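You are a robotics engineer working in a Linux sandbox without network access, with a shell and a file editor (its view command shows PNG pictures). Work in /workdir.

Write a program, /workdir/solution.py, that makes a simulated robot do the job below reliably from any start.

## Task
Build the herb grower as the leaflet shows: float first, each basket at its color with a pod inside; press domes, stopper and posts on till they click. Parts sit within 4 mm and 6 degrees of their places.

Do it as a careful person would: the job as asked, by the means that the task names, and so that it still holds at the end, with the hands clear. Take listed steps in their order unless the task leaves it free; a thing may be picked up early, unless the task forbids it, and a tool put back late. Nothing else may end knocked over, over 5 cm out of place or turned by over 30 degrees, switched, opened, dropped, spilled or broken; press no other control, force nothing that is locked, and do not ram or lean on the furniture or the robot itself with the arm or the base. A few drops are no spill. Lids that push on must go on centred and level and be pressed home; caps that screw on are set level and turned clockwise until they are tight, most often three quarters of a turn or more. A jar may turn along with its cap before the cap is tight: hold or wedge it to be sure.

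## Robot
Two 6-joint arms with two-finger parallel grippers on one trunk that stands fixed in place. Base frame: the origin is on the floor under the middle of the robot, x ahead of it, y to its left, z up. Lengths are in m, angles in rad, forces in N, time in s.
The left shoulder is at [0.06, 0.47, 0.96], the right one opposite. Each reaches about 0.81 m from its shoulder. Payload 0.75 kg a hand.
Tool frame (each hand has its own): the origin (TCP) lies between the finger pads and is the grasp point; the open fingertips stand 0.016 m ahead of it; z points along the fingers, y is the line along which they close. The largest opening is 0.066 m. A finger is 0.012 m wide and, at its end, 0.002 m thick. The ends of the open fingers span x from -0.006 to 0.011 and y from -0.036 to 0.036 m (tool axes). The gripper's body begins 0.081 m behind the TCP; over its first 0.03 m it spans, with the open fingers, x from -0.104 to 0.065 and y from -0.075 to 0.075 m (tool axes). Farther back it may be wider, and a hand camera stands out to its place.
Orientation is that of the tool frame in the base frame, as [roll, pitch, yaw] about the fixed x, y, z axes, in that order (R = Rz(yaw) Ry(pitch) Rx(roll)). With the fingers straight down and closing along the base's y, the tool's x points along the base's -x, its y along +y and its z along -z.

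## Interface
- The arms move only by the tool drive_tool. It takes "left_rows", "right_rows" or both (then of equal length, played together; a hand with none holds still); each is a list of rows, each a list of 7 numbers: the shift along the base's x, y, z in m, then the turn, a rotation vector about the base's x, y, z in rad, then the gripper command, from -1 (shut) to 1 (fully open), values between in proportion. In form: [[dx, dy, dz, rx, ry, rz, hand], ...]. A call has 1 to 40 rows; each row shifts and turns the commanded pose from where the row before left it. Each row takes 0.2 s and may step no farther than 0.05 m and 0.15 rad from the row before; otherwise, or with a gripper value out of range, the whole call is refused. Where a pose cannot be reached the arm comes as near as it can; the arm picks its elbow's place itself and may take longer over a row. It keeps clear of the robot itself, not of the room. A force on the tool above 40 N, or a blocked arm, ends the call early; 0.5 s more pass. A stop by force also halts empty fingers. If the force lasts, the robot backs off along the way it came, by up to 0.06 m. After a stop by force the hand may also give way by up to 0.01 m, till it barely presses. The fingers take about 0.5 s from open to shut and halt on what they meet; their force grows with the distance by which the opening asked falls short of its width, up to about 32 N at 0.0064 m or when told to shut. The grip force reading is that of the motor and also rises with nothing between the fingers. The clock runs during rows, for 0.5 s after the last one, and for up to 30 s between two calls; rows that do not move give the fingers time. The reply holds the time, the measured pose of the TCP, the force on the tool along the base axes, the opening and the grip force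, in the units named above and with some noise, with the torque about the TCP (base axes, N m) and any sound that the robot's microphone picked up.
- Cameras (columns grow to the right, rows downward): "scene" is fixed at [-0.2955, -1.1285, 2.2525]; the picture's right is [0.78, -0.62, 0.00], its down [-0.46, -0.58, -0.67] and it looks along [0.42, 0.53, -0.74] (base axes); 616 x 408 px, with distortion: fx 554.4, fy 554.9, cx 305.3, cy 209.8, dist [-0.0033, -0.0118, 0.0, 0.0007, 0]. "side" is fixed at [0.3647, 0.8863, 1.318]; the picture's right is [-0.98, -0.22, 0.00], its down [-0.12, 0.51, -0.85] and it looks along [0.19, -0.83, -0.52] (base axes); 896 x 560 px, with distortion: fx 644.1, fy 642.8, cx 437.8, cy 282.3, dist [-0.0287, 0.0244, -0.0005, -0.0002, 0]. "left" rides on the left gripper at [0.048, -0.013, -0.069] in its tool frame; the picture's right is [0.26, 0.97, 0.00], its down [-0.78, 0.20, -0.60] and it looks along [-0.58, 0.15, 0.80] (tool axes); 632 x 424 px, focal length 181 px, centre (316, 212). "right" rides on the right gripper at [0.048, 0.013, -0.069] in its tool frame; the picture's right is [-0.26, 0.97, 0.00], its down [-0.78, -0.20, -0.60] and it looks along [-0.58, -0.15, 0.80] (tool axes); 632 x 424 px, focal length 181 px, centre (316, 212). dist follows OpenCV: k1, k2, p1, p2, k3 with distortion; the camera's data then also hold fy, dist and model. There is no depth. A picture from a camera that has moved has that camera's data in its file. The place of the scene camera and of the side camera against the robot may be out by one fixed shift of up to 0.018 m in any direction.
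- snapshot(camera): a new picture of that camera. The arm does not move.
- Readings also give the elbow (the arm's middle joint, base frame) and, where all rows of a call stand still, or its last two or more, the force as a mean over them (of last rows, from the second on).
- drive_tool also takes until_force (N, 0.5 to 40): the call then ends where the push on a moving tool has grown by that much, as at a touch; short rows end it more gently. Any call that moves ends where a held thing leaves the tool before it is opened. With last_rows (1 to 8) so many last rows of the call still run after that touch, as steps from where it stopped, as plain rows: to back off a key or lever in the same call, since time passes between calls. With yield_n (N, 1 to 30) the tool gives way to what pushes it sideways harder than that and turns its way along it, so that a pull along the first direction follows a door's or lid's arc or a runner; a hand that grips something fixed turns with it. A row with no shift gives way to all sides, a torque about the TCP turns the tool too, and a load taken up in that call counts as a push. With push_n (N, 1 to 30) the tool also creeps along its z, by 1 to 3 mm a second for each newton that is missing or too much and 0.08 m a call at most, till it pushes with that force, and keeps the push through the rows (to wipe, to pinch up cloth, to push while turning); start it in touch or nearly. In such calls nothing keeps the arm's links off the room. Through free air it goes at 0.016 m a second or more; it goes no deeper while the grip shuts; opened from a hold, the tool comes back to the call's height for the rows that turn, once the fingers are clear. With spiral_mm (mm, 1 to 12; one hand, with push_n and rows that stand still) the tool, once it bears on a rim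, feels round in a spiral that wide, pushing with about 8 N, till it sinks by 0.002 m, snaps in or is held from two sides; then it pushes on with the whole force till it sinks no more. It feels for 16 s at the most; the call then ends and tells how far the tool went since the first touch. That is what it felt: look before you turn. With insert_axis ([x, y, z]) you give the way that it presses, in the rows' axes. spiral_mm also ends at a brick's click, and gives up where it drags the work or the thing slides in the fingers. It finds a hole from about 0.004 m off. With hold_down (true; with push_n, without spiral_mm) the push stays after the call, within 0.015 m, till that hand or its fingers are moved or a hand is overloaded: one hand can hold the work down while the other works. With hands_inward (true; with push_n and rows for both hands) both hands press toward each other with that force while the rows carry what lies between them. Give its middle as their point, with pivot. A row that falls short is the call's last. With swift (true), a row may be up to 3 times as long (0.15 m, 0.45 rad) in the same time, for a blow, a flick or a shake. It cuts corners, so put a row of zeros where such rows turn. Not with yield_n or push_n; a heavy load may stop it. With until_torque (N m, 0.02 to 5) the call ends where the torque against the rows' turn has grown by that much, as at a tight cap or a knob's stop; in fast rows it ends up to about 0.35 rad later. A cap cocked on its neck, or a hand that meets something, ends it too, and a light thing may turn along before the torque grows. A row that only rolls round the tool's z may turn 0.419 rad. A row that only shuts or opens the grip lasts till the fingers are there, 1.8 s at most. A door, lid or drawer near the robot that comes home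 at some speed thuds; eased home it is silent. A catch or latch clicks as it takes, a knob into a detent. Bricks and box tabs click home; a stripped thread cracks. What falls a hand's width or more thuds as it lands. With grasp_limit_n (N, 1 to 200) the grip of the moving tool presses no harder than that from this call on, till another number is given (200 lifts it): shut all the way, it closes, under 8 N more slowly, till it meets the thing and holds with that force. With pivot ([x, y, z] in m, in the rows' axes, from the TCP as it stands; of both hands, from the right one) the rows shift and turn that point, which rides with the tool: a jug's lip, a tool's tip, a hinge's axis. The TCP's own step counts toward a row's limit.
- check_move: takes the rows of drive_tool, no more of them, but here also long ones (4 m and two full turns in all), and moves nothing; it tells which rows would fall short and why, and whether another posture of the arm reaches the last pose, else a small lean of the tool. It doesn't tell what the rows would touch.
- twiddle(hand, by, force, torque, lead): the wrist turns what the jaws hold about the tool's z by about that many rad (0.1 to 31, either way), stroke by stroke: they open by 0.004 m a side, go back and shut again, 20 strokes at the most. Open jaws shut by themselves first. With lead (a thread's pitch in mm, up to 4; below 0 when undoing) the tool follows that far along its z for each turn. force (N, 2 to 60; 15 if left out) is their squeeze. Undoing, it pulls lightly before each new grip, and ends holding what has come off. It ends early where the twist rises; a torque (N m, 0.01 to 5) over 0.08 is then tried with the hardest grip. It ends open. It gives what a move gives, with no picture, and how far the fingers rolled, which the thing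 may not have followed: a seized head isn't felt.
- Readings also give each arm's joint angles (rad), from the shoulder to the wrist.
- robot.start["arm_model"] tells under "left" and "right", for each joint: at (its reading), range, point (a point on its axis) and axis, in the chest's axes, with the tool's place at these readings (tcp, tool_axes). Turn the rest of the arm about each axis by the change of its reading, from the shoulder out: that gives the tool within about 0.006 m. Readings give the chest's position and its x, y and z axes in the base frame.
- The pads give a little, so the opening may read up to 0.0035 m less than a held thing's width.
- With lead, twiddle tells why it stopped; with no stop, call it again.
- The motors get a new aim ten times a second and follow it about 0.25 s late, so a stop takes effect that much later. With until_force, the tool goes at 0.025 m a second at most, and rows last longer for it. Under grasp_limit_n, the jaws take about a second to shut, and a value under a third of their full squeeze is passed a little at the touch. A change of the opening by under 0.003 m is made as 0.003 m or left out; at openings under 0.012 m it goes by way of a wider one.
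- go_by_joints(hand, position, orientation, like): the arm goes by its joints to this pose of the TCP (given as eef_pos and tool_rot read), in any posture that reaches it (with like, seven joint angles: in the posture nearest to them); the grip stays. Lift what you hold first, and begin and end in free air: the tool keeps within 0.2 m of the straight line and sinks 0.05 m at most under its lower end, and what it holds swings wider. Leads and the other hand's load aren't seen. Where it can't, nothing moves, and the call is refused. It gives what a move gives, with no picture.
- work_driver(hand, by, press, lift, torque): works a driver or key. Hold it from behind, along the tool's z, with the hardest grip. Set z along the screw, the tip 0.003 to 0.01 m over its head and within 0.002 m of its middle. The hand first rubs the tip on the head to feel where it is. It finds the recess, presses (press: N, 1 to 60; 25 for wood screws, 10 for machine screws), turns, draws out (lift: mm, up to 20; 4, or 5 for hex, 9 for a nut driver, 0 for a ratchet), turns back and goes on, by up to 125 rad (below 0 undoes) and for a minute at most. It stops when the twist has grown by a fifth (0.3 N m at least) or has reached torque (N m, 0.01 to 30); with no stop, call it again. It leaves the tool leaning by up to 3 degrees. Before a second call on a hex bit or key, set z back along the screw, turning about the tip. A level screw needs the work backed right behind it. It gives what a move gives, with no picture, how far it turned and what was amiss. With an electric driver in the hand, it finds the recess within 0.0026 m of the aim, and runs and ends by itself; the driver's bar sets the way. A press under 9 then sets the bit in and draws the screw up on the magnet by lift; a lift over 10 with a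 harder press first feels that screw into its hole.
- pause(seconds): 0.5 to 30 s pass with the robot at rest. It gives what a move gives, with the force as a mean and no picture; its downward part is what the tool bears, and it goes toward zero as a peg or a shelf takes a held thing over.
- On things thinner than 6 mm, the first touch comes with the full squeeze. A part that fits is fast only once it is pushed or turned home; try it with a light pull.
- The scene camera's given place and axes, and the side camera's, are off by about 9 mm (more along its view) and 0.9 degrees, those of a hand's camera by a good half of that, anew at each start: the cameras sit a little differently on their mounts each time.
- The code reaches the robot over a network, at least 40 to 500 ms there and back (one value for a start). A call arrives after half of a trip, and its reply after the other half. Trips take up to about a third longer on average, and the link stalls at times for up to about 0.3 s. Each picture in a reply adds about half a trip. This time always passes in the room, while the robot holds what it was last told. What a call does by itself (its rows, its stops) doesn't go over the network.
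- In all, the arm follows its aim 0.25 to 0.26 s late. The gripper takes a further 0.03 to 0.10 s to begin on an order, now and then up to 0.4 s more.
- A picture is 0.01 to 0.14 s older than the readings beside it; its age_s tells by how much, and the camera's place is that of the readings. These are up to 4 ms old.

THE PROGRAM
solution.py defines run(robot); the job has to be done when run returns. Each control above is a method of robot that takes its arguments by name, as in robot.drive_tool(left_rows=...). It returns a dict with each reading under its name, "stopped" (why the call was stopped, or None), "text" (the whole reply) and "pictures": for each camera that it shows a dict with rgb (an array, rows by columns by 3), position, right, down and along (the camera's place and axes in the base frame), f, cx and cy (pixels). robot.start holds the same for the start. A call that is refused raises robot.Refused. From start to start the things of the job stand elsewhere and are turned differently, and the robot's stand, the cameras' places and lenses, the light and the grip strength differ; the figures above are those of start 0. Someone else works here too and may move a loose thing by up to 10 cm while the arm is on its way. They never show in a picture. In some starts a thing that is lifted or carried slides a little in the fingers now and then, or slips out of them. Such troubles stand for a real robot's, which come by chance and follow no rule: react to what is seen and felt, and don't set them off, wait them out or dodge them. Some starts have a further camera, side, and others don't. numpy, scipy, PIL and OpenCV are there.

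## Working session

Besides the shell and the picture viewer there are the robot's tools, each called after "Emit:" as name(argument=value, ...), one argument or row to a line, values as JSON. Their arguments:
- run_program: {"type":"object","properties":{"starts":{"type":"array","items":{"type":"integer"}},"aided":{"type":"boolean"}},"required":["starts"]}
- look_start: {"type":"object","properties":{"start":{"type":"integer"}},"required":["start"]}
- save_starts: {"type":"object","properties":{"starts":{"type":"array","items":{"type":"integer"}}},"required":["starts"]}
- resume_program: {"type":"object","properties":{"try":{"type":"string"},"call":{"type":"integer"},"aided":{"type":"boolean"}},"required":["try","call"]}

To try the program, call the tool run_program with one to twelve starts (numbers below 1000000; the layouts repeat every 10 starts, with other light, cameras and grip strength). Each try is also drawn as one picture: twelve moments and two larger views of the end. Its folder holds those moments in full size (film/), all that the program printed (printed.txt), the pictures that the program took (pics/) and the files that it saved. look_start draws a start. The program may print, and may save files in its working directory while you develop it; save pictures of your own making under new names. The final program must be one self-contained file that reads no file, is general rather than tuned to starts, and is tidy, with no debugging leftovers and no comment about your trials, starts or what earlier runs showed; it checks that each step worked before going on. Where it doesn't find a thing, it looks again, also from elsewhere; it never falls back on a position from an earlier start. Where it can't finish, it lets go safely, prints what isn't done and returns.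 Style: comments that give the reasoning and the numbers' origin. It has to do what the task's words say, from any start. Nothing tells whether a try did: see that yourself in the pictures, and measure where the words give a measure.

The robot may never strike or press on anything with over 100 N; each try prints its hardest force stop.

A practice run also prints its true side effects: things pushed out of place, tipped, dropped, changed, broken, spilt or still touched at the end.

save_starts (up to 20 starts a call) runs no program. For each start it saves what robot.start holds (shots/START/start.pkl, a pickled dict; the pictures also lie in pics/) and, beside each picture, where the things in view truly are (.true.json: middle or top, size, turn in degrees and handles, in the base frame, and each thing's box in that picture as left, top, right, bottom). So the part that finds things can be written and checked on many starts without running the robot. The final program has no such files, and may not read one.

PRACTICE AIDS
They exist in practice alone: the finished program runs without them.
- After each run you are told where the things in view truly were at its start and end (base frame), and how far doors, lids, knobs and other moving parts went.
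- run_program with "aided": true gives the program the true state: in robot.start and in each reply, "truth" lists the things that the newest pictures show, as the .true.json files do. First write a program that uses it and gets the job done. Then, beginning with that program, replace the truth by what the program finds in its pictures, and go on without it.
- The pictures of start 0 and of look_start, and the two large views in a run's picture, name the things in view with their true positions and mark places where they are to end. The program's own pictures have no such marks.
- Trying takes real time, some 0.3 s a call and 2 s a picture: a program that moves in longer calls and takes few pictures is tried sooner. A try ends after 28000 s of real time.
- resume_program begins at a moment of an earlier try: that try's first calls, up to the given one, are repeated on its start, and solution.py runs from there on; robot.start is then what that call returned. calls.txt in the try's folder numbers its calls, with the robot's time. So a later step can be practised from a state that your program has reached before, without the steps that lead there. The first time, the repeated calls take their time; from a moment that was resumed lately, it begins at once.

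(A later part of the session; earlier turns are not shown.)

```bash
cd /workdir && sed -n 1,94p src/c_shape.py; cat src/d_calib.py
```

```text
# ---------------------------------------------------------------- shapes (given in mm)

def rounded(length, width, corner, x=0, y=0):
    """Outline of a rectangle with round corners."""
    angle = (np.linspace(0, 90, 7) + 90 * np.arange(4)[:, None]) * DEG
    middles = np.array([[1, 1], [-1, 1], [-1, -1], [1, -1]]) * (np.array([length, width]) / 2 - corner) + [x, y]
    return (middles[:, None] + corner * np.stack([np.cos(angle), np.sin(angle)], -1)).reshape(-1, 2)


def circle(diameter, x=0, y=0):
    return rounded(diameter, diameter, diameter / 2, x, y)


def ring(outer, inner, foot, top):
    """Profile of a tube, from its diameters and heights."""
    return [(inner / 2, foot), (outer / 2, foot), (outer / 2, top), (inner / 2, top)]


def along_outline(outline, count=None):
    """Evenly spaced points on a closed outline, and its direction at each."""
    closed = np.vstack([outline, outline[:1]]).astype(float)
    length = np.r_[0, np.cumsum(norm(np.diff(closed, axis=0)) + 1e-9)]
    count = count or int(length[-1] / np.clip(length[-1] / 36, 2, 8))
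    marks = (np.arange(count) + 0.5) * length[-1] / count
    side = np.searchsorted(length, marks) - 1
    return np.transpose([np.interp(marks, length, c) for c in closed.T]), unit(np.diff(closed, axis=0))[side]


def lines_at(outline, height):
    """An outline as sharp edges: rows of a point (m) and the edge's direction there."""
    points, directions = along_outline(outline)
    return np.c_[points * MM, np.full(len(points), height * MM), directions, np.zeros(len(points))]


class Section:
    """Signed distances (m, below 0 inside) to a plane figure: an outline with holes."""

    def __init__(self, outlines):
        corners = np.vstack(outlines)
        self.cell = 0.25 if np.ptp(corners, axis=0).min() < 60 else 0.5
        self.low = corners.min(0) - 20
        self.size = ((corners.max(0) + 20 - self.low) / self.cell).astype(int)
        inside = np.zeros(self.size[::-1], np.uint8)
        cv2.fillPoly(inside, [np.int32(np.round((o - self.low) / self.cell)) for o in outlines], 1)
        self.table = self.cell * (cv2.distanceTransform(1 - inside, cv2.DIST_L2, 5) + 0.5 * inside
                                  - cv2.distanceTransform(inside, cv2.DIST_L2, 5))

    def __call__(self, u, v):
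        u, v = (u / MM - self.low[0]) / self.cell + 0.5, (v / MM - self.low[1]) / self.cell + 0.5
        i, j = np.clip(u, 0, self.size[0] - 1), np.clip(v, 0, self.size[1] - 1)
        beyond = np.hypot(u - i, v - j)
        return MM * (self.table[j.astype(int), i.astype(int)] + 0.7 * self.cell * beyond)


class Turned:
    """A profile of (radius, height), listed outward and up, turned about an upright axis."""

    def __init__(self, profile, x=0, y=0):
        profile = np.array(profile, float)
        self.axis = np.array([x, y, 0]) * MM
        self.section = Section([np.where(profile[:, :1] == 0, profile - [15, 0], profile)])
        sides = unit(np.roll(profile, -1, 0) - profile)
        sharp = ((sides * np.roll(sides, 1, 0)).sum(1) < 0.85) & (profile[:, 0] > 0)
        self.lines = np.vstack([lines_at(circle(2 * r, x, y), z) for r, z in profile[sharp]])
        points, directions = along_outline(profile, 60)
        self.walls = np.c_[points * MM, directions][(directions[:, 1] > 0.2) & (points[:, 0] > 0)]
        self.box = np.array([[-1, -1, 0], [1, 1, 0]]) * profile[:, 0].max() + [x, y, 0]
        self.box[:, 2] = profile[:, 1].min(), profile[:, 1].max()

    def distance(self, p):
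        return self.section(np.hypot(p[..., 0] - self.axis[0], p[..., 1] - self.axis[1]), p[..., 2])

    def limbs(self, eye):
        """Where sight lines from the eye graze the round wall."""
        r, z, outward, upward = self.walls.T
        x, y, height = eye - self.axis
        cosine = (r + outward / upward * (height - z)) / max(np.hypot(x, y), 1e-6)
        rows = []
        for side in (1, -1):
            angle = np.arctan2(y, x) + side * np.arccos(np.clip(cosine, -1, 1))
            c, s = np.cos(angle), np.sin(angle)
            points = np.c_[r * c, r * s, z] + self.axis
            rows.append(np.c_[points, unit(np.cross(np.c_[upward * c, upward * s, -outward], points - eye))])
        return np.vstack(rows)[np.tile(np.abs(cosine) < 1, 2)]


class Slab:
    """An outline with holes, raised between two heights."""

    def __init__(self, foot, top, *outlines):
        self.foot, self.top, self.section = foot * MM, top * MM, Section(outlines)
        self.lines = np.vstack([lines_at(outline, top) for outline in outlines] + [lines_at(outlines[0], foot)])


# ---------------------------------------------------------------- calibration

# How large an arm's errors may be by the robot's description: six joint offsets, the shift and turn
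# of the camera on the hand, the shift of the shoulder.
ARM_ERRORS = np.array([0.015, 0.007, 0.007, 0.04, 0.03, 0.05] + [5 * MM] * 3 + [0.4 * DEG] * 3 + [1.2 * MM] * 3)
# Points on the edges that outline a finger's end, as fitted to pictures: tool x, y beyond the pad, tool z.
BLADE = MM * np.vstack([np.linspace((-1.66, -0.12, 13.08), (-15, 3.52, -25), 8), np.linspace((0.46, -0.29, 15.11), (3.29, -0.26, 15.16), 3),
                        np.linspace((8.33, 2.5, 14.89), (13.01, 12.32, -8), 8)])


def features(view):
    """Rays (camera axes) and descriptors of a picture's corners, leaving out the black fingers."""
    grey = cv2.cvtColor(view.rgb, cv2.COLOR_RGB2GRAY)
    fingers = cv2.morphologyEx((grey < 28).astype(np.uint8), cv2.MORPH_OPEN, np.ones((7, 7)))
    sift = cv2.SIFT_create(1500, contrastThreshold=0.015, enable_precise_upscale=True)
    points, looks = sift.detectAndCompute(grey, 1 - cv2.dilate(fingers, np.ones((15, 15))))
    if len(points) < 20:
        return np.zeros((0, 3)), np.zeros((0, 128))
    flat = (np.array([p.pt for p in points]) - view.centre) / view.f
    return np.c_[flat, np.ones(len(flat))], np.sqrt(looks / looks.sum(1, keepdims=True))


def tracks_of(views):
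    """Corners that are seen in several pictures: each sighting's picture, corner number and ray."""
    found = [features(view) for view in views]
    first = np.cumsum([0] + [len(rays) for rays, _ in found])
    links = []
    for i, j in itertools.combinations(range(len(views)), 2):
        (rays_i, looks_i), (rays_j, looks_j) = found[i], found[j]
        if min(len(rays_i), len(rays_j)) == 0 or views[i].camera[:3, 2] @ views[j].camera[:3, 2] < 0.3:
            continue
        alike = looks_i @ looks_j.T
        second, best = np.sqrt(np.maximum(2 - 2 * np.partition(alike, -2, 1)[:, -2:], 0)).T
        match = alike.argmax(1)
        mine = np.flatnonzero((best < 0.75 * second) & (alike.argmax(0)[match] == np.arange(len(match))))
        if len(mine) >= 12:
            _, agree = cv2.findEssentialMat(rays_i[mine, :2], rays_j[match[mine], :2], np.eye(3),
                                            cv2.USAC_MAGSAC, 0.999, 0.8 / views[i].f)
            if agree is not None and agree.sum() >= 12:
                mine = mine[agree.ravel() > 0]
                links.append(np.c_[first[i] + mine, first[j] + match[mine]])
    if not links:
        raise Trouble("the pictures have nothing in common")
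    links = np.vstack(links)
    graph = coo_matrix((np.ones(len(links)), links.T), shape=(first[-1],) * 2)
    corner = connected_components(graph, directed=False)[1]
    picture = np.repeat(np.arange(len(views)), np.diff(first))
    pictures_each = np.bincount(np.unique(np.c_[corner, picture], axis=0)[:, 0])
    keep = ((pictures_each == np.bincount(corner)) & (pictures_each >= 2))[corner]
    return picture[keep], np.unique(corner[keep], return_inverse=True)[1], np.vstack([r for r, _ in found])[keep]


def finger_outline(views):
    """Signed distances (pixels) from the fingers' outline: they are what stays dark in all pictures."""
    grey = np.percentile([cv2.cvtColor(view.rgb, cv2.COLOR_RGB2GRAY) for view in views], 80, axis=0)
    _, patches, sizes, _ = cv2.connectedComponentsWithStats(np.uint8(grey > 0.4 * np.percentile(grey, 75)))
    around = np.uint8(patches == 1 + sizes[1:, cv2.CC_STAT_AREA].argmax())
    away = cv2.distanceTransform(around, cv2.DIST_L2, 5) - cv2.distanceTransform(1 - around, cv2.DIST_L2, 5)
    return cv2.GaussianBlur(away + 0.5 - around, (0, 0), 0.8)


def calibrate(arms, views):
    """Finds each arm's errors. The outline of the open fingers tells how the camera sits on the hand,
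    and what the pictures have in common tells the rest (a bundle adjustment)."""
    picture, corner, rays = tracks_of(views)
    count, f = corner.max() + 1, views[0].f
    reads = np.array([view.read for view in views])
    each = [[view for view in views if view.arm is arm] for arm in arms]
    outlines = [finger_outline(own) for own in each]
    blades = np.vstack([(BLADE + [0, FULL_OPENING / 2, 0]) * [1, side, 1] for side in (1, -1)])

    def cameras(x):
        T = np.zeros((len(views), 4, 4))
        for arm, errors in zip(arms, x.reshape(-1, 15) * ARM_ERRORS):
            mine = np.array([view.arm is arm for view in views])
            T[mine] = arm.camera_at(reads[mine], errors)
        return T[picture]

    def off_outline(x):
        misses = []
        for arm, (view, *_), outline, errors in zip(arms, each, outlines, x.reshape(-1, 15) * ARM_ERRORS):
            local = carry(inverse(nudged(arm.stated_mount, errors[6:12])), blades)
            pixels = view.centre + view.f * local[:, :2] / local[:, 2:]
            misses.append(map_coordinates(outline, pixels.T[::-1], order=1, mode="nearest"))
        return np.concatenate(misses)

    def summed(values):
        total = np.zeros((count,) + values.shape[1:])
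        np.add.at(total, corner, values)
        return total

    def misfit(T, places):
        local = ((places[corner] - T[:, :3, 3])[:, None] @ T[:, :3, :3])[:, 0]
        return f * (local[:, :2] / np.maximum(local[:, 2:], 0.02) - rays[:, :2]), local[:, 2]

    x, weight = np.zeros(15 * len(arms)), np.ones(len(picture))
    for trust in np.geomspace(10, 0.35, 14):        # pixels; beyond it a sighting counts less and less
        T = cameras(x)
        along = unit((T[:, :3, :3] @ rays[..., None])[..., 0])
        across, depth = np.eye(3) - along[:, :, None] * along[:, None, :], np.ones(len(picture))
        for _ in range(2):                          # where the rays meet, near ones counting more
            A = across * ((weight + 1e-6) / np.maximum(depth, 0.05) ** 2)[:, None, None]
            places = np.linalg.solve(summed(A) + 1e-9 * np.eye(3), summed(A @ T[:, :3, 3:]))[..., 0]
            error, depth = misfit(T, places)
        usable = summed(1.0 * ((depth < 0.06) | (depth > 5)))[corner] == 0
        weight = usable / (1 + (norm(error) / trust) ** 2) ** 2
        w = np.sqrt(weight)[:, None, None] / trust
        by_x = w * np.stack([misfit(cameras(x + d), places)[0] - error for d in 1e-4 * np.eye(len(x))], -1) / 1e-4
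        by_place = w * np.stack([misfit(T, places + d)[0] - error for d in 1e-6 * np.eye(3)], -1) / 1e-6
        # The corners' own places are eliminated from the equations (Schur complement).
        J = np.concatenate([by_x, w * error[..., None]], -1)
        mixed = summed(by_place.transpose(0, 2, 1) @ J)
        own = np.linalg.solve(summed(by_place.transpose(0, 2, 1) @ by_place) + 1e-3 * np.eye(3), mixed)
        H = np.einsum("nai,naj->ij", J, J) - np.einsum("nai,naj->ij", mixed, own)
        miss = off_outline(x)
        J = np.c_[np.stack([off_outline(x + d) - miss for d in 0.02 * np.eye(len(x))], -1) / 0.02, miss]
        # Neighbouring sightings share their errors, so they count a quarter.
        H = H / 4 + J.T @ (J / (1 + (miss[:, None] / (3 * trust)) ** 2))
        x = x - np.linalg.solve(H[:-1, :-1] + np.eye(len(x)), H[:-1, -1] + x)
    global DOUBT; DOUBT = np.tile(ARM_ERRORS, len(arms))[:, None] * np.linalg.cholesky(np.linalg.inv(H[:-1, :-1] + np.eye(len(x))))  #dev
    say('calibrated', x.reshape(-1, 15) * ARM_ERRORS * 1000, np.median(norm(error[usable])), 'outline', miss.std(), np.bincount([views[k].arm is arms[1] for k in picture]))  #dev
    correct(arms, views, x)
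    return H[:-1, :-1] + np.eye(len(x))


def correct(arms, views, x):
    for arm, errors in zip(arms, x.reshape(-1, 15) * ARM_ERRORS):
        arm.errors = errors
    for view in views:
        view.update()


def recalibrate(arms, views, things, firmness):
    """Pictures from opposite sides have few corners in common, but the things' edges tie them together,
    and the flat ones show what is level. Firmness is the matrix of the first calibration's equations."""
    first = np.concatenate([arm.errors / ARM_ERRORS for arm in arms])
    starts = [thing.pose for thing in things]
    spreads = [spread(thing, 8, 8, 2 if thing.shape.round or lean_of(thing.pose) else 0.05, 2) for thing in things]
    prior = block_diag(firmness, np.eye(6 * len(things)))
    x = np.zeros(len(prior))
    for reach in (3, 2, 1.5, 1, 1):
        H, g = prior.copy(), prior @ x
        for k, thing in enumerate(things):
            for view in showing(thing, views):
                # To move the camera one way is to move the thing the other way.
                cameras = view.arm.camera_at(view.read, view.arm.errors + 0.01 * np.diag(ARM_ERRORS))
                S = np.zeros((6, len(x)))
                S[:, 15 * arms.index(view.arm) + np.arange(15)] = -gap(thing.pose, cameras @ inverse(view.camera) @ thing.pose).T / 0.01
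                S[:, len(first) + 6 * k + np.arange(6)] = spreads[k]
                A = pull(view, thing, things, reach, 0.5 * MM)[0]
                H, g = H + S.T @ A[:, :6] @ S, g - S.T @ A[:, 6]
        x -= np.linalg.solve(H, g)
        correct(arms, views, first + x[:len(first)])
        for thing, start, S, step in zip(things, starts, spreads, x[len(first):].reshape(-1, 6)):
            thing.pose = nudged(start, S @ step)
```

Emit:
run_program(
  starts=[340,341,342,343,344,345,346,347,348,349,353,354],
  aided=true,
)

```text
start 340: the program ran to its end; ended at 2205 s after 1064 calls; force stops 0; side effects: none; picture: runs/019_start340/film.png
truly, at the start (base frame, m): stoneware trough middle [0.559, 0.074, 0.773], turned 27.0 degrees; level float middle [0.561, -0.13, 0.79], turned -98.0 degrees; planting deck middle [0.571, 0.437, 0.761], turned 0.0 degrees; green seed basket middle [0.665, -0.387, 0.769], turned -19.0 degrees; peat pod middle [0.457, -0.257, 0.771], turned -90.0 degrees; purple seed basket middle [0.457, -0.327, 0.781], turned -90.0 degrees; peat pod middle [0.533, -0.257, 0.771], turned -90.0 degrees; yellow seed basket middle [0.769, -0.345, 0.758], turned -129.0 degrees; peat pod middle [0.581, -0.26, 0.771], turned 80.0 degrees; red seed basket middle [0.533, -0.327, 0.781], turned -90.0 degrees; peat pod middle [0.685, -0.257, 0.771], turned -90.0 degrees; lamp bar middle [0.571, 0.33, 0.768], turned 0.0 degrees; humidity dome middle [0.457, -0.19, 0.764], turned -90.0 degrees; humidity dome middle [0.533, -0.19, 0.764], turned -90.0 degrees; humidity dome middle [0.609, -0.19, 0.764], turned -90.0 degrees; humidity dome middle [0.719, -0.176, 0.764], turned 108.0 degrees
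truly, at the end (base frame, m): stoneware trough middle [0.497, 0.131, 0.773], turned 26.0 degrees; level float middle [0.581, 0.196, 0.79], turned -102.0 degrees; planting deck middle [0.498, 0.131, 0.807], turned 26.0 degrees; green seed basket middle [0.405, 0.096, 0.801], turned 55.0 degrees; peat pod middle [0.404, 0.096, 0.8], turned 121.0 degrees; purple seed basket middle [0.451, 0.117, 0.801], turned 133.0 degrees; peat pod middle [0.451, 0.117, 0.8], turned -115.0 degrees; yellow seed basket middle [0.5, 0.14, 0.801], turned 73.0 degrees; peat pod middle [0.5, 0.139, 0.8], turned 110.0 degrees; red seed basket middle [0.546, 0.163, 0.801], turned -50.0 degrees; peat pod middle [0.547, 0.163, 0.8], turned -78.0 degrees; lamp bar middle [0.499, 0.131, 0.938], turned 26.0 degrees; humidity dome middle [0.405, 0.096, 0.834], turned 114.0 degrees; humidity dome middle [0.451, 0.117, 0.834], turned -116.0 degrees; humidity dome middle [0.5, 0.14, 0.834], turned -127.0 degrees; humidity dome middle [0.546, 0.163, 0.834], turned -140.0 degrees

start 341: the program ran to its end; ended at 2505 s after 1056 calls; force stops 0; side effects: none; picture: runs/019_start341/film.png
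truly, at the start (base frame, m): stoneware trough middle [0.497, 0.064, 0.773], turned -37.0 degrees; level float middle [0.62, -0.147, 0.79], turned 109.0 degrees; planting deck middle [0.571, 0.437, 0.761], turned 0.0 degrees; green seed basket middle [0.609, -0.347, 0.781], turned -90.0 degrees; peat pod middle [0.412, -0.271, 0.771], turned -2.0 degrees; purple seed basket middle [0.457, -0.347, 0.781], turned -90.0 degrees; peat pod middle [0.496, -0.291, 0.771], turned -178.0 degrees; yellow seed basket middle [0.685, -0.347, 0.781], turned -90.0 degrees; peat pod middle [0.609, -0.277, 0.771], turned -90.0 degrees; red seed basket middle [0.533, -0.347, 0.781], turned -90.0 degrees; peat pod middle [0.724, -0.28, 0.771], turned 167.0 degrees; lamp bar middle [0.571, 0.33, 0.768], turned 0.0 degrees; humidity dome middle [0.457, -0.21, 0.764], turned -90.0 degrees; humidity dome middle [0.533, -0.21, 0.764], turned -90.0 degrees; humidity dome middle [0.609, -0.21, 0.764], turned -90.0 degrees; humidity dome middle [0.685, -0.21, 0.764], turned -90.0 degrees
truly, at the end (base frame, m): stoneware trough middle [0.477, 0.109, 0.773], turned 5.0 degrees; level float middle [0.578, 0.139, 0.79], turned 172.0 degrees; planting deck middle [0.478, 0.108, 0.807], turned 5.0 degrees; green seed basket middle [0.378, 0.107, 0.801], turned 110.0 degrees; peat pod middle [0.379, 0.106, 0.8], turned -172.0 degrees; purple seed basket middle [0.43, 0.111, 0.801], turned 109.0 degrees; peat pod middle [0.43, 0.11, 0.8], turned 11.0 degrees; yellow seed basket middle [0.482, 0.116, 0.801], turned 30.0 degrees; peat pod middle [0.483, 0.116, 0.8], turned -93.0 degrees; red seed basket middle [0.534, 0.12, 0.801], turned 22.0 degrees; peat pod middle [0.533, 0.119, 0.8],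 turned -107.0 degrees; lamp bar middle [0.478, 0.109, 0.938], turned 5.0 degrees; humidity dome middle [0.378, 0.107, 0.834], turned 75.0 degrees; humidity dome middle [0.43, 0.111, 0.834], turned 120.0 degrees; humidity dome middle [0.482, 0.116, 0.834], turned 134.0 degrees; humidity dome middle [0.534, 0.12, 0.834], turned -83.0 degrees

start 342: the program ran to its end; ended at 1853 s after 861 calls; force stops 0; side effects: none; picture: runs/019_start342/film.png
truly, at the start (base frame, m): stoneware trough middle [0.572, 0.001, 0.773], turned -133.0 degrees; level float middle [0.649, -0.194, 0.79], turned 100.0 degrees; planting deck middle [0.623, 0.389, 0.761], turned 1.0 degrees; green seed basket middle [0.659, -0.397, 0.781], turned -90.0 degrees; peat pod middle [0.535, -0.359, 0.772], turned -82.0 degrees; purple seed basket middle [0.418, -0.379, 0.754], turned 96.0 degrees; peat pod middle [0.583, -0.327, 0.771], turned -90.0 degrees; yellow seed basket middle [0.735, -0.397, 0.781], turned -90.0 degrees; peat pod middle [0.627, -0.319, 0.771], turned -7.0 degrees; red seed basket middle [0.583, -0.397, 0.781], turned -90.0 degrees; peat pod middle [0.761, -0.341, 0.771], turned 155.0 degrees; lamp bar middle [0.626, 0.282, 0.768], turned 1.0 degrees; humidity dome middle [0.501, -0.282, 0.764], turned 17.0 degrees; humidity dome middle [0.583, -0.26, 0.764], turned -90.0 degrees; humidity dome middle [0.659, -0.26, 0.764], turned -90.0 degrees; humidity dome middle [0.736, -0.283, 0.764], turned -160.0 degrees
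truly, at the end (base frame, m): stoneware trough middle [0.48, 0.028, 0.773], turned -108.0 degrees; level float middle [0.47, -0.077, 0.79], turned 176.0 degrees; planting deck middle [0.481, 0.028, 0.807], turned -108.0 degrees; green seed basket middle [0.518, 0.12, 0.801], turned -153.0 degrees; peat pod middle [0.519, 0.121, 0.8], turned 57.0 degrees; purple seed basket middle [0.504, 0.072, 0.801], turned 11.0 degrees; peat pod middle [0.505, 0.072, 0.8], turned 34.0 degrees; yellow seed basket middle [0.489, 0.022, 0.801], turned -56.0 degrees; peat pod middle [0.488, 0.022, 0.8], turned 82.0 degrees; red seed basket middle [0.473, -0.027, 0.801], turned -52.0 degrees; peat pod middle [0.473, -0.027, 0.8], turned -132.0 degrees; lamp bar middle [0.64, -0.01, 0.748], turned -93.0 degrees; humidity dome middle [0.518, 0.12, 0.834], turned 146.0 degrees; humidity dome middle [0.504, 0.072, 0.834], turned 10.0 degrees; humidity dome middle [0.489, 0.022, 0.834], turned -21.0 degrees; humidity dome middle [0.473, -0.027, 0.834], turned 164.0 degrees
Stopped because no arm can take the lamp bar to its place. Not done: lamp bar.

start 343: the program ran to its end; ended at 2125 s after 946 calls; force stops 0; side effects: none; picture: runs/019_start343/film.png
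truly, at the start (base frame, m): stoneware trough middle [0.491, 0.167, 0.773], turned -140.0 degrees; level float middle [0.612, -0.057, 0.79], turned -86.0 degrees; planting deck middle [0.521, 0.537, 0.761], turned 0.0 degrees; green seed basket middle [0.587, -0.251, 0.781], turned -86.0 degrees; peat pod middle [0.385, -0.19, 0.771], turned 175.0 degrees; purple seed basket middle [0.436, -0.261, 0.781], turned -86.0 degrees; peat pod middle [0.452, -0.134, 0.771], turned -7.0 degrees; yellow seed basket middle [0.663, -0.245, 0.781], turned -86.0 degrees; peat pod middle [0.582, -0.181, 0.771], turned -86.0 degrees; red seed basket middle [0.511, -0.256, 0.781], turned -86.0 degrees; peat pod middle [0.658, -0.176, 0.771], turned -86.0 degrees; lamp bar middle [0.521, 0.43, 0.768], turned 0.0 degrees; humidity dome middle [0.38, -0.122, 0.764], turned -41.0 degrees; humidity dome middle [0.502, -0.119, 0.764], turned -86.0 degrees; humidity dome middle [0.559, -0.093, 0.764], turned 167.0 degrees; humidity dome middle [0.653, -0.109, 0.764], turned -86.0 degrees
truly, at the end (base frame, m): stoneware trough middle [0.49, 0.168, 0.773], turned -140.0 degrees; level float middle [0.426, 0.084, 0.79], turned -79.0 degrees; planting deck middle [0.491, 0.167, 0.807], turned -140.0 degrees; green seed basket middle [0.573, 0.225, 0.801], turned -136.0 degrees; peat pod middle [0.573, 0.226, 0.8], turned 6.0 degrees; purple seed basket middle [0.533, 0.192, 0.801], turned -31.0 degrees; peat pod middle [0.534, 0.192, 0.8], turned 36.0 degrees; yellow seed basket middle [0.493, 0.158, 0.801], turned -29.0 degrees; peat pod middle [0.493, 0.159, 0.8], turned -50.0 degrees; red seed basket middle [0.454, 0.124, 0.801], turned -31.0 degrees; peat pod middle [0.453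, 0.124, 0.8], turned -45.0 degrees; lamp bar middle [0.49, 0.167, 0.938], turned -139.0 degrees; humidity dome middle [0.573, 0.225, 0.834], turned -49.0 degrees; humidity dome middle [0.533, 0.192, 0.834], turned -46.0 degrees; humidity dome middle [0.493, 0.158, 0.834], turned -155.0 degrees; humidity dome middle [0.454, 0.124, 0.834], turned -81.0 degrees

start 344: the program ran to its end; ended at 2042 s after 964 calls; force stops 0; side effects: none; picture: runs/019_start344/film.png
truly, at the start (base frame, m): stoneware trough middle [0.538, 0.169, 0.773], turned -151.0 degrees; level float middle [0.591, -0.038, 0.79], turned -111.0 degrees; planting deck middle [0.571, 0.537, 0.761], turned 0.0 degrees; green seed basket middle [0.609, -0.247, 0.781], turned -90.0 degrees; peat pod middle [0.422, -0.195, 0.771], turned 45.0 degrees; purple seed basket middle [0.457, -0.247, 0.781], turned -90.0 degrees; peat pod middle [0.533, -0.177, 0.771], turned -90.0 degrees; yellow seed basket middle [0.78, -0.282, 0.757], turned -113.0 degrees; peat pod middle [0.585, -0.188, 0.771], turned -7.0 degrees; red seed basket middle [0.533, -0.247, 0.781], turned -90.0 degrees; peat pod middle [0.685, -0.177, 0.771], turned -90.0 degrees; lamp bar middle [0.571, 0.43, 0.768], turned 0.0 degrees; humidity dome middle [0.4, -0.114, 0.762], turned -161.0 degrees; humidity dome middle [0.553, -0.092, 0.764], turned 6.0 degrees; humidity dome middle [0.609, -0.11, 0.764], turned -90.0 degrees; humidity dome middle [0.685, -0.11, 0.764], turned -90.0 degrees
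truly, at the end (base frame, m): stoneware trough middle [0.538, 0.169, 0.773], turned -151.0 degrees; level float middle [0.46, 0.099, 0.79], turned -83.0 degrees; planting deck middle [0.538, 0.169, 0.807], turned -151.0 degrees; green seed basket middle [0.63, 0.21, 0.801], turned 87.0 degrees; peat pod middle [0.63, 0.21, 0.8], turned 107.0 degrees; purple seed basket middle [0.584, 0.185, 0.801], turned -136.0 degrees; peat pod middle [0.585, 0.185, 0.8], turned 18.0 degrees; yellow seed basket middle [0.538, 0.16, 0.801], turned 175.0 degrees; peat pod middle [0.538, 0.16, 0.8], turned 135.0 degrees; red seed basket middle [0.493, 0.135, 0.801], turned -48.0 degrees; peat pod middle [0.493, 0.135, 0.8], turned -108.0 degrees; lamp bar middle [0.539, 0.17, 0.938], turned -151.0 degrees; humidity dome middle [0.63, 0.21, 0.834], turned -89.0 degrees; humidity dome middle [0.584, 0.185, 0.834], turned -56.0 degrees; humidity dome middle [0.538, 0.16, 0.834], turned -112.0 degrees; humidity dome middle [0.493, 0.135, 0.834], turned -70.0 degrees

start 345: the program ran to its end; ended at 2177 s after 1064 calls; force stops 0; side effects: none; picture: runs/019_start345/film.png
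truly, at the start (base frame, m): stoneware trough middle [0.591, 0.194, 0.773], turned -157.0 degrees; level float middle [0.65, -0.06, 0.79], turned -90.0 degrees; planting deck middle [0.571, 0.537, 0.761], turned 0.0 degrees; green seed basket middle [0.613, -0.252, 0.781], turned -90.0 degrees; peat pod middle [0.488, -0.181, 0.771], turned 48.0 degrees; purple seed basket middle [0.461, -0.252, 0.781], turned -90.0 degrees; peat pod middle [0.537, -0.182, 0.771], turned -90.0 degrees; yellow seed basket middle [0.689, -0.252, 0.781], turned -90.0 degrees; peat pod middle [0.613, -0.182, 0.771], turned -90.0 degrees; red seed basket middle [0.537, -0.252, 0.781], turned -90.0 degrees; peat pod middle [0.689, -0.182, 0.771], turned -90.0 degrees; lamp bar middle [0.571, 0.43, 0.768], turned 0.0 degrees; humidity dome middle [0.427, -0.083, 0.764], turned -67.0 degrees; humidity dome middle [0.536, -0.115, 0.764], turned -90.0 degrees; humidity dome middle [0.612, -0.115, 0.764], turned -90.0 degrees; humidity dome middle [0.688, -0.115, 0.764], turned -90.0 degrees
truly, at the end (base frame, m): stoneware trough middle [0.521, 0.225, 0.773], turned -141.0 degrees; level float middle [0.456, 0.143, 0.79], turned -46.0 degrees; planting deck middle [0.522, 0.225, 0.807], turned -141.0 degrees; green seed basket middle [0.605, 0.281, 0.801], turned -9.0 degrees; peat pod middle [0.606, 0.281, 0.8], turned -148.0 degrees; purple seed basket middle [0.566, 0.249, 0.801], turned -36.0 degrees; peat pod middle [0.567, 0.249, 0.8], turned -13.0 degrees; yellow seed basket middle [0.523, 0.216, 0.801], turned -37.0 degrees; peat pod middle [0.523, 0.216, 0.8], turned -38.0 degrees; red seed basket middle [0.485, 0.183, 0.801], turned -36.0 degrees; peat pod middle [0.485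, 0.184, 0.8], turned -43.0 degrees; lamp bar middle [0.522, 0.225, 0.938], turned -140.0 degrees; humidity dome middle [0.605, 0.281, 0.834], turned 32.0 degrees; humidity dome middle [0.566, 0.249, 0.834], turned 22.0 degrees; humidity dome middle [0.523, 0.216, 0.834], turned 16.0 degrees; humidity dome middle [0.485, 0.183, 0.834], turned 58.0 degrees

start 346: the program ran to its end; ended at 2160 s after 1006 calls; force stops 0; side effects: none; picture: runs/019_start346/film.png
truly, at the start (base frame, m): stoneware trough middle [0.551, 0.208, 0.773], turned -132.0 degrees; level float middle [0.558, -0.005, 0.79], turned 153.0 degrees; planting deck middle [0.52, 0.589, 0.761], turned 4.0 degrees; green seed basket middle [0.563, -0.203, 0.781], turned -89.0 degrees; peat pod middle [0.383, -0.147, 0.771], turned 168.0 degrees; purple seed basket middle [0.411, -0.205, 0.781], turned -89.0 degrees; peat pod middle [0.486, -0.134, 0.771], turned -89.0 degrees; yellow seed basket middle [0.639, -0.202, 0.781], turned -89.0 degrees; peat pod middle [0.562, -0.133, 0.771], turned -89.0 degrees; red seed basket middle [0.487, -0.204, 0.781], turned -89.0 degrees; peat pod middle [0.638, -0.132, 0.771], turned -89.0 degrees; lamp bar middle [0.528, 0.482, 0.768], turned 4.0 degrees; humidity dome middle [0.38, -0.08, 0.764], turned -129.0 degrees; humidity dome middle [0.485, -0.067, 0.764], turned -89.0 degrees; humidity dome middle [0.561, -0.066, 0.764], turned -89.0 degrees; humidity dome middle [0.653, -0.034, 0.764], turned 32.0 degrees
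truly, at the end (base frame, m): stoneware trough middle [0.551, 0.21, 0.773], turned -131.0 degrees; level float middle [0.5, 0.117, 0.791], turned -156.0 degrees; planting deck middle [0.551, 0.209, 0.807], turned -131.0 degrees; green seed basket middle [0.623, 0.28, 0.801], turned 177.0 degrees; peat pod middle [0.623, 0.279, 0.8], turned 36.0 degrees; purple seed basket middle [0.589, 0.24, 0.801], turned -25.0 degrees; peat pod middle [0.589, 0.24, 0.8], turned 124.0 degrees; yellow seed basket middle [0.555, 0.201, 0.801], turned -159.0 degrees; peat pod middle [0.554, 0.202, 0.8], turned -39.0 degrees; red seed basket middle [0.52, 0.161, 0.801], turned -25.0 degrees; peat pod middle [0.52, 0.161, 0.8], turned -34.0 degrees; lamp bar middle [0.552, 0.209, 0.938], turned -131.0 degrees; humidity dome middle [0.623, 0.28, 0.834], turned -53.0 degrees; humidity dome middle [0.589, 0.24, 0.834], turned 107.0 degrees; humidity dome middle [0.555, 0.201, 0.834], turned -46.0 degrees; humidity dome middle [0.52, 0.161, 0.834], turned 76.0 degrees

start 347: the program ran to its end; ended at 2297 s after 978 calls; force stops 0; side effects: none; picture: runs/019_start347/film.png
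truly, at the start (base frame, m): stoneware trough middle [0.502, 0.202, 0.773], turned -26.0 degrees; level float middle [0.562, 0.067, 0.753], turned 27.0 degrees; planting deck middle [0.522, 0.588, 0.761], turned 1.0 degrees; green seed basket middle [0.559, -0.202, 0.781], turned -90.0 degrees; peat pod middle [0.409, -0.056, 0.771], turned 96.0 degrees; purple seed basket middle [0.407, -0.201, 0.781], turned -90.0 degrees; peat pod middle [0.457, -0.121, 0.771], turned 44.0 degrees; yellow seed basket middle [0.727, -0.263, 0.757], turned -116.0 degrees; peat pod middle [0.511, -0.125, 0.771], turned -130.0 degrees; red seed basket middle [0.483, -0.202, 0.781], turned -90.0 degrees; peat pod middle [0.668, -0.141, 0.771], turned -116.0 degrees; lamp bar middle [0.524, 0.481, 0.768], turned 1.0 degrees; humidity dome middle [0.349, -0.073, 0.762], turned -15.0 degrees; humidity dome middle [0.484, -0.065, 0.764], turned -90.0 degrees; humidity dome middle [0.56, -0.065, 0.764], turned -90.0 degrees; humidity dome middle [0.661, -0.036, 0.764], turned -170.0 degrees
truly, at the end (base frame, m): stoneware trough middle [0.501, 0.202, 0.773], turned -25.0 degrees; level float middle [0.603, 0.177, 0.79], turned -97.0 degrees; planting deck middle [0.502, 0.202, 0.807], turned -25.0 degrees; green seed basket middle [0.415, 0.251, 0.801], turned 77.0 degrees; peat pod middle [0.461, 0.229, 0.8], turned -105.0 degrees; purple seed basket middle [0.462, 0.228, 0.801], turned 75.0 degrees; peat pod middle [0.415, 0.251, 0.8], turned -160.0 degrees; yellow seed basket middle [0.509, 0.207, 0.801], turned 122.0 degrees; peat pod middle [0.51, 0.207, 0.8], turned 22.0 degrees; red seed basket middle [0.556, 0.184, 0.801], turned -162.0 degrees; peat pod middle [0.556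, 0.185, 0.8], turned 162.0 degrees; lamp bar middle [0.501, 0.202, 0.938], turned -25.0 degrees; humidity dome middle [0.415, 0.251, 0.834], turned -163.0 degrees; humidity dome middle [0.462, 0.228, 0.834], turned 63.0 degrees; humidity dome middle [0.509, 0.207, 0.834], turned 58.0 degrees; humidity dome middle [0.556, 0.184, 0.834], turned 129.0 degrees

start 348: the program ran to its end; ended at 2039 s after 929 calls; force stops 0; side effects: none; picture: runs/019_start348/film.png
truly, at the start (base frame, m): stoneware trough middle [0.55, 0.199, 0.773], turned -175.0 degrees; level float middle [0.564, 0.014, 0.79], turned -10.0 degrees; planting deck middle [0.521, 0.587, 0.761], turned 0.0 degrees; green seed basket middle [0.559, -0.197, 0.781], turned -90.0 degrees; peat pod middle [0.407, -0.127, 0.771], turned -90.0 degrees; purple seed basket middle [0.407, -0.197, 0.781], turned -90.0 degrees; peat pod middle [0.516, -0.128, 0.771], turned -79.0 degrees; yellow seed basket middle [0.685, -0.279, 0.758], turned 5.0 degrees; peat pod middle [0.559, -0.127, 0.771], turned -90.0 degrees; red seed basket middle [0.483, -0.197, 0.781], turned -90.0 degrees; peat pod middle [0.626, -0.154, 0.771], turned 151.0 degrees; lamp bar middle [0.521, 0.48, 0.768], turned 0.0 degrees; humidity dome middle [0.393, -0.064, 0.764], turned 32.0 degrees; humidity dome middle [0.483, -0.06, 0.764], turned -90.0 degrees; humidity dome middle [0.559, -0.06, 0.764], turned -90.0 degrees; humidity dome middle [0.634, -0.08, 0.764], turned 18.0 degrees
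truly, at the end (base frame, m): stoneware trough middle [0.549, 0.199, 0.773], turned -174.0 degrees; level float middle [0.448, 0.166, 0.79], turned 17.0 degrees; planting deck middle [0.549, 0.2, 0.807], turned -174.0 degrees; green seed basket middle [0.65, 0.202, 0.801], turned -78.0 degrees; peat pod middle [0.65, 0.202, 0.8], turned 162.0 degrees; purple seed basket middle [0.598, 0.196, 0.801], turned -84.0 degrees; peat pod middle [0.598, 0.196, 0.8], turned -171.0 degrees; yellow seed basket middle [0.547, 0.191, 0.801], turned 84.0 degrees; peat pod middle [0.547, 0.191, 0.8], turned -178.0 degrees; red seed basket middle [0.495, 0.185, 0.801], turned -68.0 degrees; peat pod middle [0.496, 0.186, 0.8], turned 161.0 degrees; lamp bar middle [0.549, 0.2, 0.938], turned -174.0 degrees; humidity dome middle [0.65, 0.202, 0.834], turned 64.0 degrees; humidity dome middle [0.598, 0.196, 0.834], turned 77.0 degrees; humidity dome middle [0.547, 0.191, 0.834], turned -91.0 degrees; humidity dome middle [0.495, 0.185, 0.834], turned 22.0 degrees

start 349: the program ran to its end; ended at 2200 s after 965 calls; force stops 0; side effects: none; picture: runs/019_start349/film.png
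truly, at the start (base frame, m): stoneware trough middle [0.489, 0.088, 0.773], turned 44.0 degrees; level float middle [0.581, -0.145, 0.79], turned -80.0 degrees; planting deck middle [0.571, 0.437, 0.761], turned 0.0 degrees; green seed basket middle [0.602, -0.355, 0.781], turned -91.0 degrees; peat pod middle [0.451, -0.282, 0.771], turned -91.0 degrees; purple seed basket middle [0.45, -0.352, 0.781], turned -91.0 degrees; peat pod middle [0.527, -0.283, 0.771], turned -91.0 degrees; yellow seed basket middle [0.756, -0.324, 0.758], turned 139.0 degrees; peat pod middle [0.603, -0.285, 0.771], turned -91.0 degrees; red seed basket middle [0.526, -0.353, 0.781], turned -91.0 degrees; peat pod middle [0.714, -0.306, 0.771], turned 128.0 degrees; lamp bar middle [0.571, 0.33, 0.768], turned 0.0 degrees; humidity dome middle [0.467, -0.226, 0.764], turned 161.0 degrees; humidity dome middle [0.529, -0.216, 0.764], turned -91.0 degrees; humidity dome middle [0.605, -0.218, 0.764], turned -91.0 degrees; humidity dome middle [0.681, -0.219, 0.764], turned -91.0 degrees
truly, at the end (base frame, m): stoneware trough middle [0.479, 0.107, 0.773], turned 31.0 degrees; level float middle [0.556, 0.177, 0.79], turned -22.0 degrees; planting deck middle [0.479, 0.107, 0.807], turned 30.0 degrees; green seed basket middle [0.39, 0.063, 0.801], turned -6.0 degrees; peat pod middle [0.389, 0.062, 0.8], turned -13.0 degrees; purple seed basket middle [0.434, 0.089, 0.801], turned -122.0 degrees; peat pod middle [0.433, 0.089, 0.8], turned 122.0 degrees; yellow seed basket middle [0.48, 0.116, 0.801], turned 36.0 degrees; peat pod middle [0.479, 0.116, 0.8], turned -56.0 degrees; red seed basket middle [0.524, 0.142, 0.801], turned 3.0 degrees; peat pod middle [0.525, 0.143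, 0.8], turned -169.0 degrees; lamp bar middle [0.479, 0.107, 0.938], turned 32.0 degrees; humidity dome middle [0.39, 0.063, 0.834], turned -126.0 degrees; humidity dome middle [0.434, 0.089, 0.834], turned -135.0 degrees; humidity dome middle [0.48, 0.116, 0.834], turned -120.0 degrees; humidity dome middle [0.524, 0.142, 0.834], turned -32.0 degrees

start 353: the program ran to its end; ended at 2035 s after 883 calls; force stops 0; side effects: none; picture: runs/019_start353/film.png
truly, at the start (base frame, m): stoneware trough middle [0.491, 0.167, 0.773], turned -140.0 degrees; level float middle [0.612, -0.057, 0.79], turned -86.0 degrees; planting deck middle [0.521, 0.537, 0.761], turned 0.0 degrees; green seed basket middle [0.587, -0.251, 0.781], turned -86.0 degrees; peat pod middle [0.385, -0.19, 0.771], turned 175.0 degrees; purple seed basket middle [0.436, -0.261, 0.781], turned -86.0 degrees; peat pod middle [0.452, -0.134, 0.771], turned -7.0 degrees; yellow seed basket middle [0.663, -0.245, 0.781], turned -86.0 degrees; peat pod middle [0.582, -0.181, 0.771], turned -86.0 degrees; red seed basket middle [0.511, -0.256, 0.781], turned -86.0 degrees; peat pod middle [0.658, -0.176, 0.771], turned -86.0 degrees; lamp bar middle [0.521, 0.43, 0.768], turned 0.0 degrees; humidity dome middle [0.38, -0.122, 0.764], turned -41.0 degrees; humidity dome middle [0.502, -0.119, 0.764], turned -86.0 degrees; humidity dome middle [0.559, -0.093, 0.764], turned 167.0 degrees; humidity dome middle [0.653, -0.109, 0.764], turned -86.0 degrees
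truly, at the end (base frame, m): stoneware trough middle [0.491, 0.167, 0.773], turned -140.0 degrees; level float middle [0.427, 0.084, 0.79], turned -71.0 degrees; planting deck middle [0.491, 0.167, 0.807], turned -140.0 degrees; green seed basket middle [0.573, 0.225, 0.801], turned -144.0 degrees; peat pod middle [0.572, 0.225, 0.8], turned 0.0 degrees; purple seed basket middle [0.533, 0.19, 0.801], turned -33.0 degrees; peat pod middle [0.532, 0.19, 0.8], turned 85.0 degrees; yellow seed basket middle [0.493, 0.157, 0.801], turned -27.0 degrees; peat pod middle [0.492, 0.157, 0.8], turned -34.0 degrees; red seed basket middle [0.454, 0.125, 0.801], turned -31.0 degrees; peat pod middle [0.454, 0.125, 0.8], turned -46.0 degrees; lamp bar middle [0.491, 0.165, 0.938], turned -140.0 degrees; humidity dome middle [0.573, 0.225, 0.834], turned 7.0 degrees; humidity dome middle [0.533, 0.19, 0.834], turned 69.0 degrees; humidity dome middle [0.493, 0.157, 0.834], turned -155.0 degrees; humidity dome middle [0.454, 0.125, 0.834], turned 51.0 degrees

start 354: the program ran to its end; ended at 2334 s after 1086 calls; force stops 0; side effects: none; picture: runs/019_start354/film.png
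truly, at the start (base frame, m): stoneware trough middle [0.538, 0.169, 0.773], turned -151.0 degrees; level float middle [0.591, -0.038, 0.79], turned -111.0 degrees; planting deck middle [0.571, 0.537, 0.761], turned 0.0 degrees; green seed basket middle [0.609, -0.247, 0.781], turned -90.0 degrees; peat pod middle [0.422, -0.195, 0.771], turned 45.0 degrees; purple seed basket middle [0.457, -0.247, 0.781], turned -90.0 degrees; peat pod middle [0.533, -0.177, 0.771], turned -90.0 degrees; yellow seed basket middle [0.78, -0.282, 0.757], turned -113.0 degrees; peat pod middle [0.585, -0.188, 0.771], turned -7.0 degrees; red seed basket middle [0.533, -0.247, 0.781], turned -90.0 degrees; peat pod middle [0.685, -0.177, 0.771], turned -90.0 degrees; lamp bar middle [0.571, 0.43, 0.768], turned 0.0 degrees; humidity dome middle [0.4, -0.114, 0.762], turned -161.0 degrees; humidity dome middle [0.553, -0.092, 0.764], turned 6.0 degrees; humidity dome middle [0.609, -0.11, 0.764], turned -90.0 degrees; humidity dome middle [0.685, -0.11, 0.764], turned -90.0 degrees
truly, at the end (base frame, m): stoneware trough middle [0.535, 0.171, 0.773], turned -151.0 degrees; level float middle [0.456, 0.102, 0.79], turned -83.0 degrees; planting deck middle [0.536, 0.171, 0.807], turned -151.0 degrees; green seed basket middle [0.628, 0.213, 0.801], turned -4.0 degrees; peat pod middle [0.627, 0.214, 0.8], turned -39.0 degrees; purple seed basket middle [0.583, 0.188, 0.801], turned -145.0 degrees; peat pod middle [0.582, 0.187, 0.8], turned 87.0 degrees; yellow seed basket middle [0.537, 0.162, 0.801], turned 161.0 degrees; peat pod middle [0.537, 0.162, 0.8], turned 136.0 degrees; red seed basket middle [0.492, 0.137, 0.801], turned -146.0 degrees; peat pod middle [0.491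, 0.137, 0.8], turned 123.0 degrees; lamp bar middle [0.537, 0.171, 0.938], turned -151.0 degrees; humidity dome middle [0.628, 0.213, 0.834], turned -95.0 degrees; humidity dome middle [0.583, 0.188, 0.834], turned -150.0 degrees; humidity dome middle [0.537, 0.162, 0.834], turned -125.0 degrees; humidity dome middle [0.492, 0.137, 0.834], turned -67.0 degrees
```

```bash
cd /workdir; for d in runs/019_start*; do echo "$d snaps $(grep -c 'heard: snap' $d/out.txt) thud $(grep -c thud $d/out.txt) $(grep TROUBLE $d/out.txt | cut -d' ' -f3- | sort | uniq -c | tr -s ' ' | tr '\n' ';' | cut -c1-260)"; done; awk '/===== lamp/{f=1} f' runs/019_start342/out.txt | cut -c1-170 | head -70
```

```text
runs/019_start340 snaps 7 thud 0  1 the fingers did not close well on the yellow basket; 2 the green basket is not where it was;
runs/019_start341 snaps 7 thud 0  1 the fingers did not close well on the yellow basket; 1 the yellow basket is not where it was;
runs/019_start342 snaps 7 thud 0  9 no arm can take the lamp bar to its place; 1 the lamp bar does not go in;
runs/019_start343 snaps 7 thud 0  1 no arm can take the dome to its place; 3 the dome is not where it was;
runs/019_start344 snaps 7 thud 0 
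runs/019_start345 snaps 7 thud 0 
runs/019_start346 snaps 7 thud 0  1 the dome does not click; 1 the dome is not where it was;
runs/019_start347 snaps 7 thud 0  1 the deck has slipped out;
runs/019_start348 snaps 7 thud 0  1 the dome does not click;
runs/019_start349 snaps 7 thud 0  3 the dome is not where it was;
runs/019_start353 snaps 7 thud 0 
runs/019_start354 snaps 7 thud 0  1 the dome does not click;
1518 ===== lamp bar
1531 locate lamp bar 0.84 0.52 lean 0.37 [629.7 285.1 766.8] [-1.  -0.2  1.4]
1531   [166] inspect
1531   [166] inspect
1531 pick lamp bar left 5.03
1542 confirm deck 0.95 1 [0.2 0.3 0.9] [ 0.  -0.1  0. ]
1542 confirm large tray 0.89 1 [-0.1  0.   0.6] [ 0.   0.  -0.1]
1542 find post False 2.05 0.86 [527.2 164.8 771.6] [ 0.1  1.1 57.3]
1542   [168] measure
1542   [168] measure
1542 pick lamp bar left 5.07
1555 confirm deck 0.91 1 [ 0.3 -0.6  0.2] [-0.1 -0.1 -0.1]
1555 find post False 1.76 0.84 [ 443.2 -103.9  772.7] [-1.4  2.1 57.2]
1555   [170] measure
1555   [170] measure
1555 pick lamp bar left 5.01
1564 confirm lamp bar 0.89 1 [-0.4  0.3 -0.1] [0. 0. 0.]
1564   [171] hover
1568 down [ 0.8 -0.3  1.2  2.3 -5.3 -3.8] tilt 40.0
1570 shut lamp bar 39.3 40.0 33.0 [ 1.  -0.6  1.1  2.3 -7.  -6.3]
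1572 in hand lamp bar 0 0.76 0.15 first 0.76 0.15 [-0.4 -0.1 -0.4] [ 0.4 -0.3  0.2] w 39.3
1572   [172] held
1572 picked lamp bar askew False False -0.7 0.76
1572 place lamp bar left True 3.7
1583 in hand lamp bar 13 0.77 0.15 first 0.6 0.18 [ 3.3 -0.6  4.5] [ 2.4 -2.3  1.8] w 39.3
1583   [173] held
1583 confirm deck hidden
1583   [173] line up
1589 above (0, 0) [ 1.  -1.1 25.4 -7.8 -3.8  5.2] tilt 37.03
1590 lower 10.5 15.55 [ -0.3  -2.   13.7 -10.8   4.9   6.7] [2.2, -0.8, 4.7]
1592 lower 10.5 14.04 [ -0.8  -2.1  12.1 -11.5   4.9   5. ] [12.2, -8.0, 8.2]
1602 rub [-0.9 -0.3  8.4  6.4 -8.8 -4.7]
1604 lower -4.0 5.96 [ -0.3  -2.7   3.4 -19.3  -7.2  -1.2] [7.0, -5.0, 8.9]
1615 rub [ -2.2  -3.    3.4   0.2 -10.   -9. ]
1616 lower -4.0 5.79 [ -1.1  -4.    3.3 -20.5 -10.4  -5.4] [6.2, -5.0, 10.1]
1627 rub [ -2.5  -4.8   3.2  -0.4 -12.4 -13.2]
1629 lower -4.0 4.67 [ -2.7  -3.8   3.3 -13.7 -13.7  -8.6] [19.7, -14.5, 3.8]
1629 in hand lamp bar 0 0.65 0.1 first 0.65 0.1 [0.7 0.1 0.7] [-0.9  0.5 -1.2] w 39.3
1629   [174] held
1629 short 2.56 [ -2.7  -3.8   3.3 -13.7 -13.7  -8.6]
1643 confirm deck 0.93 1 [ 0.1  0.2 -0.7] [-0.   0.2  0. ]
1643 confirm lamp bar 0.56 1 [-1.2 -1.4 -1. ] [ 0.5 -2.2  0.5]
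1643   [176] measure
1643   [176] measure
1648 locate lamp bar 0.91 0.27 lean 4.18 [485.2  28.1 946.8] [ 0.9 -0.6  9.6]
1648   [178] inspect
1648   [178] inspect
1648 seated? lamp bar [-0.9 -2.2  9.3] 4.18 [-18.1   1.8]
1648 pick lamp bar right 4.29
1662 confirm deck 0.94 1 [-0.9 -0.2  0.1] [0.1 0.  0.2]
1662 confirm large tray 0.85 1 [-2.2 -0.8  0.7] [0.  0.  0.3]
1662 find post False 1.43 0.82 [526.6 164.4 770.8] [ 5.4  3.3 56.9]
1662   [180] measure
1662   [180] measure
1662 seated? lamp bar [-7.3 -6.6  9.8] 4.18 [-18.1   1.8]
1662 pick lamp bar right 4.92
1676 confirm deck 0.96 1 [ 0.2  0.1 -0.4] [-0.2  0.1 -0.1]
1676 find post False 2.23 0.87 [ 442.3 -103.9  772.9] [ 1.5 -0.7 57.3]
1676   [182] measure
1676   [182] measure
1676 seated? lamp bar [-9.  -6.   9.9] 4.18 [-18.1   1.8]
1676 pick lamp bar right 4.94
1688 locate lamp bar 0.95 0.19 lean 3.71 [483.9  29.9 947. ] [-1.3  1.8  0.2]
1688   [184] inspect
1688   [184] inspect
1688 seated? lamp bar [-10.4  -4.1  10.1] 3.71 [-13.9   1.9]
1688 pick lamp bar right 4.5
1693 confirm lamp bar 0.86 1 [ 0.8 -0.3 -0. ] [-0.   0.2 -0. ]
1693   [185] hover
1698 down [-0.6  1.7  1.5  6.1  3.4  4.2] tilt 42.55
```

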